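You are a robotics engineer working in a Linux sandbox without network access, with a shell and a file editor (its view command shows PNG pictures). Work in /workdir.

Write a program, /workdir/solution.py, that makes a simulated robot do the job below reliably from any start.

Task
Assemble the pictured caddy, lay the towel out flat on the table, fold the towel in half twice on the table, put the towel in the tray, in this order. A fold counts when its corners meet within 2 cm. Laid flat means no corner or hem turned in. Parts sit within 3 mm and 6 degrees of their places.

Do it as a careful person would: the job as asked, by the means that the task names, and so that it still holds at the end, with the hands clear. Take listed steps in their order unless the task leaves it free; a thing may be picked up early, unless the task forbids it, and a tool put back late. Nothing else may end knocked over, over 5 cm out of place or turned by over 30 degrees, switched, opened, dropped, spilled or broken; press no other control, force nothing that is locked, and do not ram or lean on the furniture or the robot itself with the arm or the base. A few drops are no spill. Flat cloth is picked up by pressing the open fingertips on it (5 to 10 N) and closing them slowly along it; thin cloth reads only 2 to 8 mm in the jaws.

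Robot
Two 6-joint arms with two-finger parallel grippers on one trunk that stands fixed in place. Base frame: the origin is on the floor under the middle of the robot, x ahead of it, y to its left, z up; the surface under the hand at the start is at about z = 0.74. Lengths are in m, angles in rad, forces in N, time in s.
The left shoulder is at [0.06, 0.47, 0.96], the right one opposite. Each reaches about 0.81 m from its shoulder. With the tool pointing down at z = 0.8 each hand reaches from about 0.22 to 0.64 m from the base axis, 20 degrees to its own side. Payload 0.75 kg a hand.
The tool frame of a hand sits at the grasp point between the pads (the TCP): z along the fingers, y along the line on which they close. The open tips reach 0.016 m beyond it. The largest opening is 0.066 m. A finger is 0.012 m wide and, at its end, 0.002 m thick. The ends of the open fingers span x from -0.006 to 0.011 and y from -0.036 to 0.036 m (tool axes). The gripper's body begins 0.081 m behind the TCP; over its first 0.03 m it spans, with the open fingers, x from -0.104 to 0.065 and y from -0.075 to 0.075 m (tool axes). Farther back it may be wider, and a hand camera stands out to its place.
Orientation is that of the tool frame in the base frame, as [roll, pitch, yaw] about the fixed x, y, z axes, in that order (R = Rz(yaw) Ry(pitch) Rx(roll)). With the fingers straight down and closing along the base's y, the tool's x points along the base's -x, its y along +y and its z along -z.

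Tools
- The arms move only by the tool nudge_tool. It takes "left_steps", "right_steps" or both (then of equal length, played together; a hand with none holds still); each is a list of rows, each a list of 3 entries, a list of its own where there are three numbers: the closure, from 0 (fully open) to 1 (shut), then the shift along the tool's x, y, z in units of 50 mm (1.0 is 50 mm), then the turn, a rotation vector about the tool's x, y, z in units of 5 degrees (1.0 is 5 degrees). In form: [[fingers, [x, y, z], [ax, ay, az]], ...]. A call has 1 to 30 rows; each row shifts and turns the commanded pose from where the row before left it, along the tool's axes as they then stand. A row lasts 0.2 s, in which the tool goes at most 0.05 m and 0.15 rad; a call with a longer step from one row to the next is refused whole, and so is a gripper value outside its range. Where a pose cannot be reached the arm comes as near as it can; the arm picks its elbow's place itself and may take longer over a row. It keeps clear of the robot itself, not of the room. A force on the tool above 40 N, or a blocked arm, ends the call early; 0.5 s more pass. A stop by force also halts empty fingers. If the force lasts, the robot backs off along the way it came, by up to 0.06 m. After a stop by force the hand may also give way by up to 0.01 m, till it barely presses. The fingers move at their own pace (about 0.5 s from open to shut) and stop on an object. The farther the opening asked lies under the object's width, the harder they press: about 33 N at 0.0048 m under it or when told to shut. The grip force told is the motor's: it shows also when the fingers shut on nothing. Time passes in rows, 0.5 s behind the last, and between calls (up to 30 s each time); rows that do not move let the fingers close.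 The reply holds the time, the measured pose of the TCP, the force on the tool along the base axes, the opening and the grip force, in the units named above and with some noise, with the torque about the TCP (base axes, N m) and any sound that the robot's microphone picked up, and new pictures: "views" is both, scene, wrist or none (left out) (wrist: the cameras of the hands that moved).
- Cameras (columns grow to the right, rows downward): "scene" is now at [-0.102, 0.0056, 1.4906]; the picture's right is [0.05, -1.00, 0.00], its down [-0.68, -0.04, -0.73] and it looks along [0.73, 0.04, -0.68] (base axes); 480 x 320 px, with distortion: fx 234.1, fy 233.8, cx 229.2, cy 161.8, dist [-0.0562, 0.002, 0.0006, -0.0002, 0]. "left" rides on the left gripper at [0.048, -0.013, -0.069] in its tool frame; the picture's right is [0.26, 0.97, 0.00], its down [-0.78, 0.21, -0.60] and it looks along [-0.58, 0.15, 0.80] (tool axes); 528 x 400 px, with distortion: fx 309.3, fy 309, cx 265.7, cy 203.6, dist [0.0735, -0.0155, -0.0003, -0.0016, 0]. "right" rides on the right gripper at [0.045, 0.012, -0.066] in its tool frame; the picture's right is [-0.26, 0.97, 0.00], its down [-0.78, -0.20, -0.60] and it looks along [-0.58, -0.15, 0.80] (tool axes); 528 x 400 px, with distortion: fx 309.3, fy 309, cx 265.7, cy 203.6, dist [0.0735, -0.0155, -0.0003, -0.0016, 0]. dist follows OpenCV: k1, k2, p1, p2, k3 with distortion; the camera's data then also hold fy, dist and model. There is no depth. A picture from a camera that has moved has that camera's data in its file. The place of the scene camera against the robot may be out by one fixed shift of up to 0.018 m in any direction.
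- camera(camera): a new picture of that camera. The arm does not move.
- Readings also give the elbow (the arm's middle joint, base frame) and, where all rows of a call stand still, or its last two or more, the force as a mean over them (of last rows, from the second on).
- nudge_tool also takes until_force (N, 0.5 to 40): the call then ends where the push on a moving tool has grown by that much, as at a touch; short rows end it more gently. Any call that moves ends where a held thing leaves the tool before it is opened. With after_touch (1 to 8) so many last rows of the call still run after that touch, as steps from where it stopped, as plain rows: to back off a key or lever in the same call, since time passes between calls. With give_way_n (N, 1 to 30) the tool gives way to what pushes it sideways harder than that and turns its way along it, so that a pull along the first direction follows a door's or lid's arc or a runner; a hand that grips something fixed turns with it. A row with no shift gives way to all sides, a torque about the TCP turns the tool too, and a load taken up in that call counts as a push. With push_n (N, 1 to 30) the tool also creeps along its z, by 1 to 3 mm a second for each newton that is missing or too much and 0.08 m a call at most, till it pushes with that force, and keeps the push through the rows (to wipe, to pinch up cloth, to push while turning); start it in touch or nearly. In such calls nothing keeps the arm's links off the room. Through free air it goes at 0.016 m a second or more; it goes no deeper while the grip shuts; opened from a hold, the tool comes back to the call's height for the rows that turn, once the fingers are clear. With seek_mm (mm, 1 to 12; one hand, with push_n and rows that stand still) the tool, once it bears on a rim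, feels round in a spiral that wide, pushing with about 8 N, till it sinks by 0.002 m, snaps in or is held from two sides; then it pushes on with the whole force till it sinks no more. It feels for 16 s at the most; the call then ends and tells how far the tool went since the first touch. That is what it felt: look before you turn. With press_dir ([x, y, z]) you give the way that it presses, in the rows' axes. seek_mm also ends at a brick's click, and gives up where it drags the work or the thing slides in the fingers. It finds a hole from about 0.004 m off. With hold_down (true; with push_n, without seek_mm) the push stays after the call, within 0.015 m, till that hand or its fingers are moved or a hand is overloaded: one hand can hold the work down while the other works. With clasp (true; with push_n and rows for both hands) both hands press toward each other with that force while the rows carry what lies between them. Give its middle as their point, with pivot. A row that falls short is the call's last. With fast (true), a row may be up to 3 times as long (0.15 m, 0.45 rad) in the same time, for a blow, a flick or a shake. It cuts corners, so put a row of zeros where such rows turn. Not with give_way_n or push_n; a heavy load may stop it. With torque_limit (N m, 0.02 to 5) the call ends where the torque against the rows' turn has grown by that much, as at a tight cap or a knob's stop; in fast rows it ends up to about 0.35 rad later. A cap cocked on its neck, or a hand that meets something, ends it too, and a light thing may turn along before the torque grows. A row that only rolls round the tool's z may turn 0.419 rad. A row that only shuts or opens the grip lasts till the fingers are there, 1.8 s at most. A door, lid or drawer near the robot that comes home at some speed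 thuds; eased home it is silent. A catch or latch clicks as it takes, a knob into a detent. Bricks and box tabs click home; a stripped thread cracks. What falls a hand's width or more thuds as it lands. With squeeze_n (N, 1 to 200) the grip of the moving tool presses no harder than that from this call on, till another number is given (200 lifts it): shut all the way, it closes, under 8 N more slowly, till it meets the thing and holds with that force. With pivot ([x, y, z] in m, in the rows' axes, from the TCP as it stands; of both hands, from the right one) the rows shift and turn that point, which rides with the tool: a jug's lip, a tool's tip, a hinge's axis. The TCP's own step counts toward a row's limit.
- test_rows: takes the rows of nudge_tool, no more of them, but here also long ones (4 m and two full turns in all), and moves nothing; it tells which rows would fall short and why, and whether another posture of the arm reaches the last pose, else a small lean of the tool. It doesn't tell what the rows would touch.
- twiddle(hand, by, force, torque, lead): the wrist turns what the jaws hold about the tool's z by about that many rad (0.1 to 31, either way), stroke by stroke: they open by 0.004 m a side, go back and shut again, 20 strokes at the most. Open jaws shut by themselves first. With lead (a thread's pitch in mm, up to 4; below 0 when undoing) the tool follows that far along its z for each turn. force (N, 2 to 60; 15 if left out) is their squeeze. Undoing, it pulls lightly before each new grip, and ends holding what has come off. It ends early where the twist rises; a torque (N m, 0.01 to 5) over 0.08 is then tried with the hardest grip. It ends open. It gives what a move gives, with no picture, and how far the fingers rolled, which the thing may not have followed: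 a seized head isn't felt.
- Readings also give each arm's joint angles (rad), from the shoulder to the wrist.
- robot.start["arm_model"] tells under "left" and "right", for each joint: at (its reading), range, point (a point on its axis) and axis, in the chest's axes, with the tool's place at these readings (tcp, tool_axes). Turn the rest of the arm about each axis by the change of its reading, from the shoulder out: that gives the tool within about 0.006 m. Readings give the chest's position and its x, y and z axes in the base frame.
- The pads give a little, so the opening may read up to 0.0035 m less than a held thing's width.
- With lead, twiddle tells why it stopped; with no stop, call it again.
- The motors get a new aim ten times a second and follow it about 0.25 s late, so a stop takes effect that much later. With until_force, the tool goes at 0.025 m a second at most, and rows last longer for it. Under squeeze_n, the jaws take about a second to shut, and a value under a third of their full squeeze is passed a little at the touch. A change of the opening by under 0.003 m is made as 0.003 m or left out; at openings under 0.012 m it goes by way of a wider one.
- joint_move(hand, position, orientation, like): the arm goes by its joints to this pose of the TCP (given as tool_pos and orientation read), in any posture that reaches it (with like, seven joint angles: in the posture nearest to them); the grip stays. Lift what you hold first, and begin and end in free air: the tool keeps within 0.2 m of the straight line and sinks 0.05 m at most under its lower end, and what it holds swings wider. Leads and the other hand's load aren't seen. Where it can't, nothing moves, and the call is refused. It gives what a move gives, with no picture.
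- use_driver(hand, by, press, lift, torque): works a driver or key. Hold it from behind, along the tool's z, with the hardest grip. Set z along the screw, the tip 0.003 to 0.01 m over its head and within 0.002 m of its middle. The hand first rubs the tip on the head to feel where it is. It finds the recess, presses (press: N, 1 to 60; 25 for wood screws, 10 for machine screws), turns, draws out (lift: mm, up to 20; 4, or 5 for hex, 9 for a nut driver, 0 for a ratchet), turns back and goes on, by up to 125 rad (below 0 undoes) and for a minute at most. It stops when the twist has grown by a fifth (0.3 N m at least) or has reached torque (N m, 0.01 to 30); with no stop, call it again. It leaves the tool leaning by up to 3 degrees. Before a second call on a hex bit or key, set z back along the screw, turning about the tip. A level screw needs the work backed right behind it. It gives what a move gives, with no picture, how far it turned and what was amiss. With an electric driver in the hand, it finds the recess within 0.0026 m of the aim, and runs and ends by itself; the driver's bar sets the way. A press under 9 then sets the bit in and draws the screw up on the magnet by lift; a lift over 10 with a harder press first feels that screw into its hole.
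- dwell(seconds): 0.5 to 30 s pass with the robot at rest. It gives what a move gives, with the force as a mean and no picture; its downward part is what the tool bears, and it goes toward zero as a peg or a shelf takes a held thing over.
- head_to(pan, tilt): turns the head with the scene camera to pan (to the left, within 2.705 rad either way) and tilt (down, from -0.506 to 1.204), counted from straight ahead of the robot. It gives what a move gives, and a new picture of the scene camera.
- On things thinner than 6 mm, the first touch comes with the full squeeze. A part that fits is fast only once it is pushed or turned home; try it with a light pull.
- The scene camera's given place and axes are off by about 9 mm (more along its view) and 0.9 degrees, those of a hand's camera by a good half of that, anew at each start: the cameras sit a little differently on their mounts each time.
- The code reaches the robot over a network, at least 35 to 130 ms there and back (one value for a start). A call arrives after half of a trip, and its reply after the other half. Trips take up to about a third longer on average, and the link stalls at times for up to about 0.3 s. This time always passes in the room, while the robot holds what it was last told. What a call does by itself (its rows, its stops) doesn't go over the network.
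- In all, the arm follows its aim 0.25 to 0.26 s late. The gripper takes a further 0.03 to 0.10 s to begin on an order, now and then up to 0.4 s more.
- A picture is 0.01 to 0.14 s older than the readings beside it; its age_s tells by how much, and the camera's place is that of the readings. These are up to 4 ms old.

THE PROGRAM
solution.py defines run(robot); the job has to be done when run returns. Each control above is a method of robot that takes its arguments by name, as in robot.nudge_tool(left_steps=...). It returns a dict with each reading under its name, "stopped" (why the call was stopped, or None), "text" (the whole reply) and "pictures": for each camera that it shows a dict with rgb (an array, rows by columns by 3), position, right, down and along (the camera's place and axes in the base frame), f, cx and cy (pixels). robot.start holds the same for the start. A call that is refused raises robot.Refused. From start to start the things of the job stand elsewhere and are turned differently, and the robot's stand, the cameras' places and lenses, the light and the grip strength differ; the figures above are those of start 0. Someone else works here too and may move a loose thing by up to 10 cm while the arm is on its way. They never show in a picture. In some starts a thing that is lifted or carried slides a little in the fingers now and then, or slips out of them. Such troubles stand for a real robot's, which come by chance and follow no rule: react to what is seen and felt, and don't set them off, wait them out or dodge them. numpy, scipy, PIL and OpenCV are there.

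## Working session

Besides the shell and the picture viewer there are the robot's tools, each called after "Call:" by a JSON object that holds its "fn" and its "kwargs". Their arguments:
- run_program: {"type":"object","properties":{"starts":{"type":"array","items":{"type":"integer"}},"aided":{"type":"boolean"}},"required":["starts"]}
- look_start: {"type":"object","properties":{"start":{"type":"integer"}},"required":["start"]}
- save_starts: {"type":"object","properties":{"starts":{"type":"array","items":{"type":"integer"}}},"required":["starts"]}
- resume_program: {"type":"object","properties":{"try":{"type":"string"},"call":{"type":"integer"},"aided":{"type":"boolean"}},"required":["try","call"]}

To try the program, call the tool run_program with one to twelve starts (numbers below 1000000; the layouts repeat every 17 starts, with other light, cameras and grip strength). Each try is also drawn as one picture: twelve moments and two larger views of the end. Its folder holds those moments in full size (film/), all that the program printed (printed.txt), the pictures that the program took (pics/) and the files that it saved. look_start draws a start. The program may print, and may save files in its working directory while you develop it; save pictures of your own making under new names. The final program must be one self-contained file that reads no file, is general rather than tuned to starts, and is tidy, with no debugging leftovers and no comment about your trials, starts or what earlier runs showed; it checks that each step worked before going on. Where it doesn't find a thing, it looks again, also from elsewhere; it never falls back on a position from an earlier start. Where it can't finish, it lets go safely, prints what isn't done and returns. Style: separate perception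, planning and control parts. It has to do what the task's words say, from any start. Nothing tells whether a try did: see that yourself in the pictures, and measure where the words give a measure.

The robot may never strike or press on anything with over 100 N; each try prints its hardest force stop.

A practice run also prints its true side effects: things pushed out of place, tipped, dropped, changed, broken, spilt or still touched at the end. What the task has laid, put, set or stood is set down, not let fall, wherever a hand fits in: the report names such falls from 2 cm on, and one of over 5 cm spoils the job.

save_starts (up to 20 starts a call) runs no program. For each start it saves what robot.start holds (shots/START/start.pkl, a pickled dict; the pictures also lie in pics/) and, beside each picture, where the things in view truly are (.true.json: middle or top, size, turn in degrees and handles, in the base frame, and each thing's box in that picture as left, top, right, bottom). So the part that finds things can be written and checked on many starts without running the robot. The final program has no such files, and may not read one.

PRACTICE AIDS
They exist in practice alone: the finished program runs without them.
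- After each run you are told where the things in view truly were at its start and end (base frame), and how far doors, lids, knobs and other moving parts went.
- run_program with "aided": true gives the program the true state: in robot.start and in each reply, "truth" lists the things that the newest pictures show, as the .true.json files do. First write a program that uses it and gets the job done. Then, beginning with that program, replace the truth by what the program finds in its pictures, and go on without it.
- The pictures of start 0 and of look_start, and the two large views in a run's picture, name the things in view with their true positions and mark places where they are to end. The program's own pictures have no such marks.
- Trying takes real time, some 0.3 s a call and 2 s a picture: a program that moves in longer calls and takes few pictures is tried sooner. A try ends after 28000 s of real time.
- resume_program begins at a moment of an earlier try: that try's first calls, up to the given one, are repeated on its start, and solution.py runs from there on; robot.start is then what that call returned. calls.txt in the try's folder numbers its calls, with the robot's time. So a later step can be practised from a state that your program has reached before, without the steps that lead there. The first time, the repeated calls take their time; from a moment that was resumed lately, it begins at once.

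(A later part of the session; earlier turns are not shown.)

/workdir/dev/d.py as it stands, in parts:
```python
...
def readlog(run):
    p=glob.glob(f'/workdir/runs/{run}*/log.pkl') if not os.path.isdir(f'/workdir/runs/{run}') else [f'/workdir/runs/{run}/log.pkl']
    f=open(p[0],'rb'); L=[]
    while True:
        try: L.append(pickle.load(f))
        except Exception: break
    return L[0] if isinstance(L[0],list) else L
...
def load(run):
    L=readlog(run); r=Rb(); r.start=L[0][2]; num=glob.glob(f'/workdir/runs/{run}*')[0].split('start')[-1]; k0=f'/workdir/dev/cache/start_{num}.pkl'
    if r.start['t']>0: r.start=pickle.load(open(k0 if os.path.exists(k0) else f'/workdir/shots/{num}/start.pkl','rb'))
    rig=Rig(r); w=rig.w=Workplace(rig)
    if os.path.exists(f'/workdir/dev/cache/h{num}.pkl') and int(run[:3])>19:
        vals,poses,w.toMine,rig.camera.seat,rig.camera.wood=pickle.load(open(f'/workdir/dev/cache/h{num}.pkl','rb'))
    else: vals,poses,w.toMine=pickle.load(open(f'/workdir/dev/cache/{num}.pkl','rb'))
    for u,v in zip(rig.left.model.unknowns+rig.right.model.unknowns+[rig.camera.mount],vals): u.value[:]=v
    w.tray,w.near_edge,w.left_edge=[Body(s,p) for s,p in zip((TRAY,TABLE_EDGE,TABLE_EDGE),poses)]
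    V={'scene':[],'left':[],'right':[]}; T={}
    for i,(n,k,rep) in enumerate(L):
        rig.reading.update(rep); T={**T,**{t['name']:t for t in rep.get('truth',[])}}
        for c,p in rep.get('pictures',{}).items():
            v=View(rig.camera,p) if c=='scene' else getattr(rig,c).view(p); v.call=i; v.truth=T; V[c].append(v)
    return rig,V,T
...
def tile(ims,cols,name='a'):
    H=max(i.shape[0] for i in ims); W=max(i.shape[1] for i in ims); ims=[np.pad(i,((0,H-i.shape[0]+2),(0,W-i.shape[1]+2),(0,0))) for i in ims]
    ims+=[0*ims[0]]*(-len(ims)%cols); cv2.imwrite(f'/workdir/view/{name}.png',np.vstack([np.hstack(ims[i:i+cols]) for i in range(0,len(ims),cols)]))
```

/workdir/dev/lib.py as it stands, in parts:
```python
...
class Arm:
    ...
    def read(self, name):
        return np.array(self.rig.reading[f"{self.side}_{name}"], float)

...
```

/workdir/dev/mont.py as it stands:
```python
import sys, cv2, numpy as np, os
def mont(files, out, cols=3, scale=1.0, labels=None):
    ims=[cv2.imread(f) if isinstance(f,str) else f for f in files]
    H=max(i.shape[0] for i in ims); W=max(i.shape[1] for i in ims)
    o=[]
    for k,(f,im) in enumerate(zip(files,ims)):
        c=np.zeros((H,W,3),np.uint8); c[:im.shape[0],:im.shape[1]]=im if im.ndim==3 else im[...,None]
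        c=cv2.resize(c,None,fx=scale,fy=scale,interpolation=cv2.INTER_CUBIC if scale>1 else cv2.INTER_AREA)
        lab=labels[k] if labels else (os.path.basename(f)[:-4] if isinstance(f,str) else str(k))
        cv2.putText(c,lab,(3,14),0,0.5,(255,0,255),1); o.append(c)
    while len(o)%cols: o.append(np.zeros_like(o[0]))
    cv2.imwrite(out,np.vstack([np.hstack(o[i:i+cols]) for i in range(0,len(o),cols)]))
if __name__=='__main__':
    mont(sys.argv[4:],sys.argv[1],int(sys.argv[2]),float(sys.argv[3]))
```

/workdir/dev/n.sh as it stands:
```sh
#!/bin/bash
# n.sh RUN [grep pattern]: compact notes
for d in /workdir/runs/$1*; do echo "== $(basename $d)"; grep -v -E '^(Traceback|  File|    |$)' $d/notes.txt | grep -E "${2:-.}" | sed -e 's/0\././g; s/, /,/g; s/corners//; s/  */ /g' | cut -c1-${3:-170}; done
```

```bash
cd /workdir/dev; ./n.sh 026_start8 . 190; ./n.sh 026_start1/ . 190 >/dev/null 2>&1; grep -E "RETRY|FLAT|HALF|TURN|survey|far|standing|sheet" ../runs/026_start1/notes.txt | cut -c1-180; ./n.sh 026 "RETRY" 120
```

```text
== 026_start8
lane [251,34]
survey # 5 t 8 [[532,237,1],[404,290,34],[468,363,7],[689,433,1]] open .28 top .8
 sheet [109,275,84,254] yaw 63 flaw 52 blunt [2,3,3,15] ang [144,158,113,167] area .27
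 free [690,439] 97 .2
 pinch # 17 l at [671,435] axis 38 lean 20 w .002 corner 3 [4,-11,0]
trail # 21 t 52 [[478,124,1],[317,93,8],[503,181,83],[599,144,367]] open .22 top 1.12
 tail [63,82] dist 285 angle 112
 pinch # 28 r at [326,107] axis -156 lean 29 w .0 corner 1 [-10,2,3]
 pinch # 35 r at [316,111] axis -147 lean 23 w .002 corner 1 [4,-5,3]
 left peak on top # 38 True
diagonal # 38 t 95 [[420,82,1],[529,-16,94],[362,340,1],[531,463,91]] open .34 top .85
 peak [361,342] 87
 stop # 46 stopped in row 4 (left hand): the held thing left the tool; the comman
 pinch # 49 l at [363,330] axis 0 lean 1 w .0 corner 2 [-9,0,-11]
 pinch # 55 l at [357,327] axis -27 lean 1 w .0017 corner 2 [-1,-2,12]
 span 407
survey # 62 t 152 [[359,-1,1],[482,46,37],[471,487,36],[286,457,16]] open .66 top .783
 sheet [474,200,479,252] yaw 6 flaw 13 blunt [6,4,4,6] ang [110,87,107,71] area .7
 pinch # 68 l at [297,453] axis 8 lean 1 w .002 corner 3 [-2,-7,20]
 pinch # 68 r at [367,17] axis -172 lean 3 w .0017 corner 0 [0,-8,5]
survey # 76 t 193 [[290,34,1],[615,53,13],[603,517,1],[281,491,19]] open .99 top .759
 sheet [473,335,472,317] yaw 2 flaw 8 blunt [5,6,5,4] ang [107,84,97,93] area 1.03
FLAT
 stop # 80 stopped in row 4 (right hand): the held thing left the tool; the comma
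 pinch # 85 l at [294,486] axis 1 lean 1 w .002 corner 3 [-3,-2,24]
 pinch # 85 r at [302,47] axis -179 lean 1 w .002 corner 0 [0,-7,3]
 standing/insets/moved # 87 [[24,19],[-17,17],[-23,-19]] true [[-1,-2,23],[0,-8,3]] [[285,40],[594,52],[581,515],[279,484]]
 far # 91 err [[3,7],[8,-10]] guess err [[-15,-8],[-24,-19]]
survey # 97 t 237 [[472,49,4],[474,49,12],[471,512,1],[469,499,3]] open .51 top .757
 sheet [480,169,468,164] yaw 1 flaw 26 blunt [10,5,5,3] ang [85,88,98,98] area .51
HALF
survey # 108 t 270 [[303,45,4],[304,40,11],[759,138,1],[749,135,3]] open .46 top .781
 sheet [168,461,158,408] yaw 17 flaw 43 blunt [5,6,5,6] ang [97,105,93,92] area .46
TURNED
 pinch # 115 l at [302,190] axis -172 lean 9 w .0027 corner 0 [7,-143,9]
 pinch # 115 r at [313,51] axis -172 lean 32 w .0017 corner 1 [0,-6,8]
 standing/insets/moved # 117 [[-17,23],[-19,11],[12,-22]] true [[6,-139,12],[-1,-6,8]] [[293,47],[293,37],[743,118],[734,116]]
 far # 121 an edge of the towel is hidden guess err [[-53,135],[-53,-41]]
<run_path>.Failure: a place on the towel is out of reach
wall 1151 cpu 6
survey # 5 t 7 [[542, 239, 5], [424, 239, 1], [560, 284, 41], [677, 394, 1]] open 0.25 top 0.801
  sheet [110, 261, 95, 282] yaw 56 flaw 43 blunt [10, 1, 1, 10] ang [80, 104, 133, 146] area 0.25
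survey # 60 t 151 [[543, 494, 13], [471, 224, 27], [381, -13, 1], [563, 42, 9]] open 0.39 top 0.767
  sheet [526, 243, 394, 83] yaw -11 flaw 26 blunt [12, 18, 6, 4] ang [55, 42, 93, 155] area 0.41
survey # 104 t 272 [[527, 42, 1], [347, 72, 1], [453, 533, 1], [534, 490, 12]] open 0.64 top 0.79
  sheet [468, 241, 428, 171] yaw -8 flaw 28 blunt [2, 4, 6, 9] ang [109, 90, 122, 152] area 0.7
survey # 127 t 335 [[670, 40, 8], [339, 42, 8], [327, 498, 8], [644, 508, 1]] open 0.96 top 0.758
  sheet [459, 338, 459, 328] yaw 3 flaw 13 blunt [6, 4, 4, 6] ang [74, 98, 91, 102] area 1.0
FLAT
  standing/insets/moved # 136 [[16, 36], [-17, 11], [-21, -28]] true [[-2, 18, 13], [1, 1, 15]] [[644, 35], [330, 40], [325, 498], [622, 504]]
  far # 140 err [[4, 11], [3, 0]] guess err [[-6, -13], [-34, -20]]
survey # 146 t 378 [[529, 42, 9], [513, 44, 4], [514, 498, 11], [504, 510, 1]] open 0.51 top 0.759
  sheet [474, 169, 465, 165] yaw 2 flaw 12 blunt [8, 7, 6, 6] ang [79, 90, 82, 100] area 0.52
HALF
survey # 157 t 409 [[342, 36, 7], [341, 54, 3], [790, 156, 12], [789, 167, 1]] open 0.44 top 0.781
  sheet [170, 476, 163, 386] yaw 19 flaw 72 blunt [4, 4, 3, 7] ang [98, 91, 96, 79] area 0.45
TURNED
  standing/insets/moved # 167 [[-30, 23], [-20, 11], [19, -24]] true [[-8, -124, 3], [1, 3, 5]] [[334, 49], [319, 62], [777, 135], [778, 143]]
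  far # 171 an edge of the towel is hidden guess err [[86, 61], [-66, -45]]
    F.fold(sheet,2); sheet=Sheet(F.survey()); note('QUARTER')
== 026_start0
RETRY # 48 an edge of the towel is hidden <- lay_flat take_side corner edge
RETRY # 52 an edge of the towel is hidden <- lay_flat take_side corner edge
RETRY # 55 an edge of the towel is hidden <- lay_flat take_side corner edge
RETRY # 58 an edge of the towel is hidden <- lay_flat take_side corner edge
RETRY # 100 the towel did not open along its diagonal <- lay_flat take_long_hem lay_diagonal
== 026_start1
== 026_start16
RETRY # 29 the towel did not open along its diagonal <- lay_flat take_long_hem lay_diagonal
RETRY # 58 the towel did not open along its diagonal <- lay_flat take_long_hem lay_diagonal
RETRY # 126 a move was stopped: stopped in row 8 (right hand): the held thing left the tool; the commanded pose is now t
RETRY # 178 a place on the towel is out of reach <- lay_flat take_diagonal take_tip tip_pinch edge_pinch pinch_pose
== 026_start2
RETRY # 53 a tip of the towel could not be pinched up <- lay_flat take_long_hem take_tip
== 026_start3
RETRY # 47 an edge of the towel is hidden <- lay_flat take_side corner edge
RETRY # 50 an edge of the towel is hidden <- lay_flat take_side corner edge
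RETRY # 53 an edge of the towel is hidden <- lay_flat take_side corner edge
RETRY # 56 an edge of the towel is hidden <- lay_flat take_side corner edge
RETRY # 94 the towel did not open along its diagonal <- lay_flat take_long_hem lay_diagonal
== 026_start4
RETRY # 127 a place on the towel is out of reach <- lay_flat take_diagonal take_tip tip_pinch edge_pinch pinch_pose
== 026_start5
RETRY # 132 the towel did not open along its diagonal <- lay_flat take_long_hem lay_diagonal
== 026_start8
```

```bash
cd /workdir/dev; cat > t15.py <<'EOF'
# t15.py RUN starts [from] : all scene pictures at survey/trail/diagonal notes, in order
from d import *
import re
ims=[]
for st in sys.argv[2].split(','):
    n=f'{sys.argv[1]}_start{st}'; L=readlog(n); N=open(f'/workdir/runs/{n}/notes.txt').read()
    for tg,m in re.findall(r'^(%s) # (\d+)'%(sys.argv[3] if len(sys.argv)>3 else 'survey|diagonal|RETRY|tray'),N,re.M):
        k=[i for i in range(int(m)+1) if 'scene' in L[i][2].get('pictures',{})][-1]
        im=np.ascontiguousarray(L[k][2]['pictures']['scene']['rgb'][90:260,50:290,::-1]); cv2.putText(im,f'{st} {tg[:4]} {k}',(2,12),0,.45,(255,0,255))
        if not ims or (ims[-1][20:]!=im[20:]).any(): ims.append(im)
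tile(ims,7)
EOF
python t15.py 026 0,2,3,4
```

```text
(no output)
```

View /workdir/view/a.png

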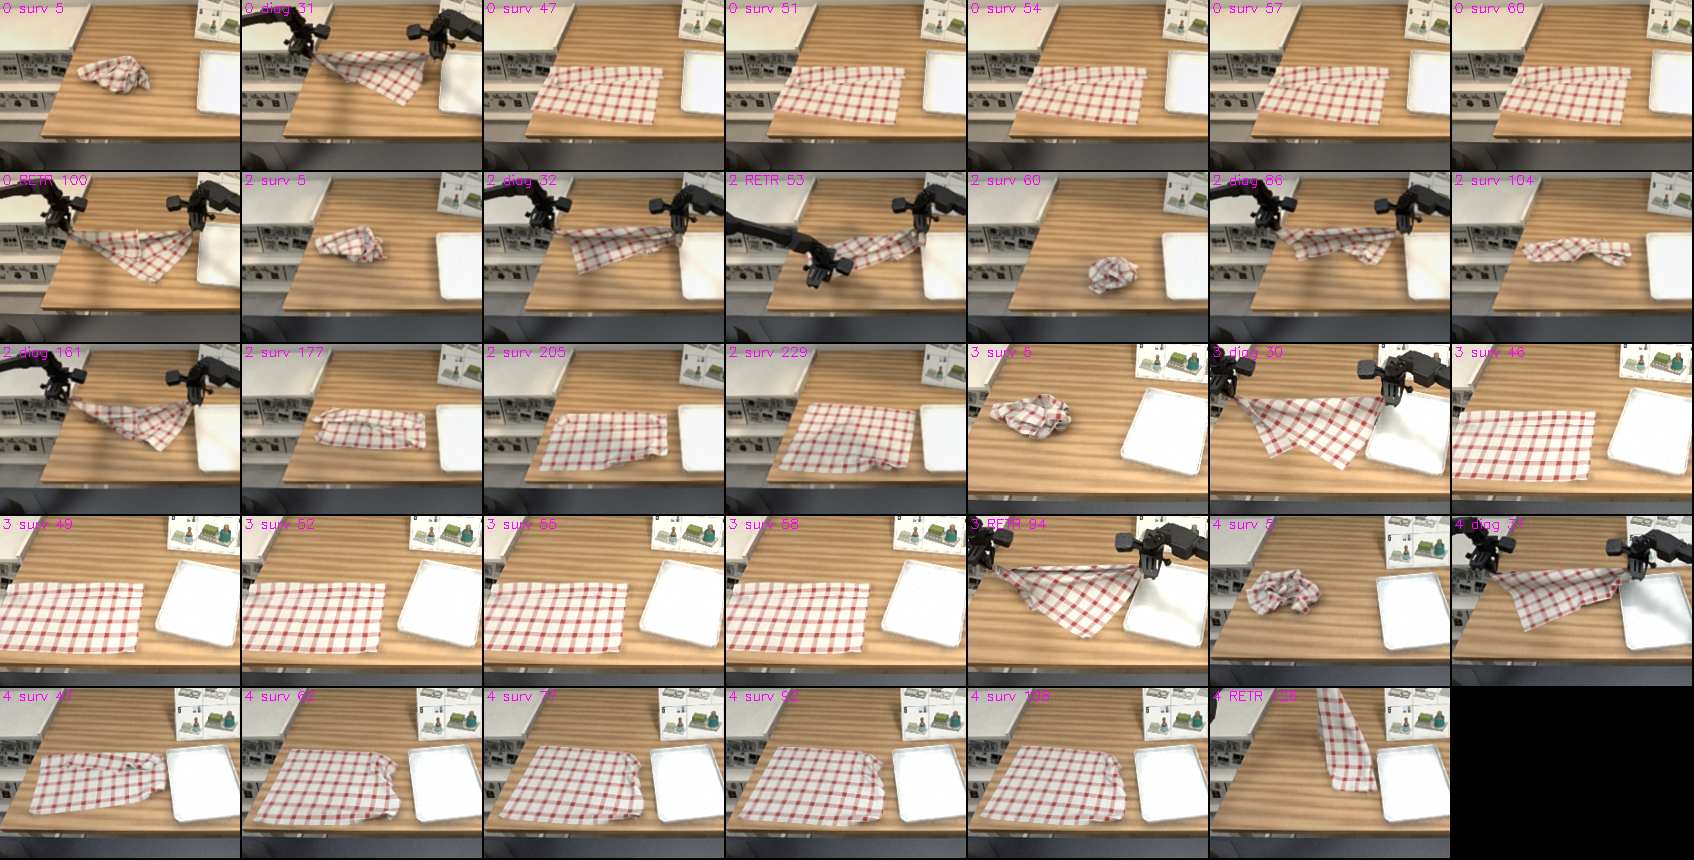

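```bash
cd /workdir && wc -l src/*.py dev/*.py
```

```text
    25 src/00_head.py
   169 src/10_geometry.py
   362 src/20_fit.py
   124 src/22_things.py
   175 src/24_cloth.py
   133 src/30_planning.py
    22 src/32_lane.py
   242 src/40_control.py
    68 src/42_cloth.py
    57 src/50_task.py
   365 src/54_towel.py
    28 dev/an1.py
     6 dev/an1c.py
    34 dev/an2.py
    25 dev/an3.py
    24 dev/an4.py
    11 dev/an5.py
    22 dev/an6.py
     7 dev/an7.py
     9 dev/build.py
    15 dev/col.py
    75 dev/d.py
    16 dev/ex.py
    60 dev/fake.py
    58 dev/fing.py
    40 dev/fing2.py
    86 dev/fit0.py
    49 dev/fit1.py
    52 dev/fit2.py
    34 dev/g.py
     8 dev/last.py
  1762 dev/lib.py
    14 dev/mont.py
    13 dev/sc.py
     5 dev/sub.py
    17 dev/t.py
     8 dev/t10.py
     9 dev/t11.py
    11 dev/t12.py
    12 dev/t13.py
    11 dev/t14.py
    11 dev/t15.py
    15 dev/t2.py
    14 dev/t3.py
    11 dev/t4.py
     9 dev/t5.py
    25 dev/t6.py
     5 dev/t7.py
     8 dev/t8.py
    16 dev/t9.py
    16 dev/tw.py
    59 dev/wrap.py
   110 dev/x.py
  4562 total
```

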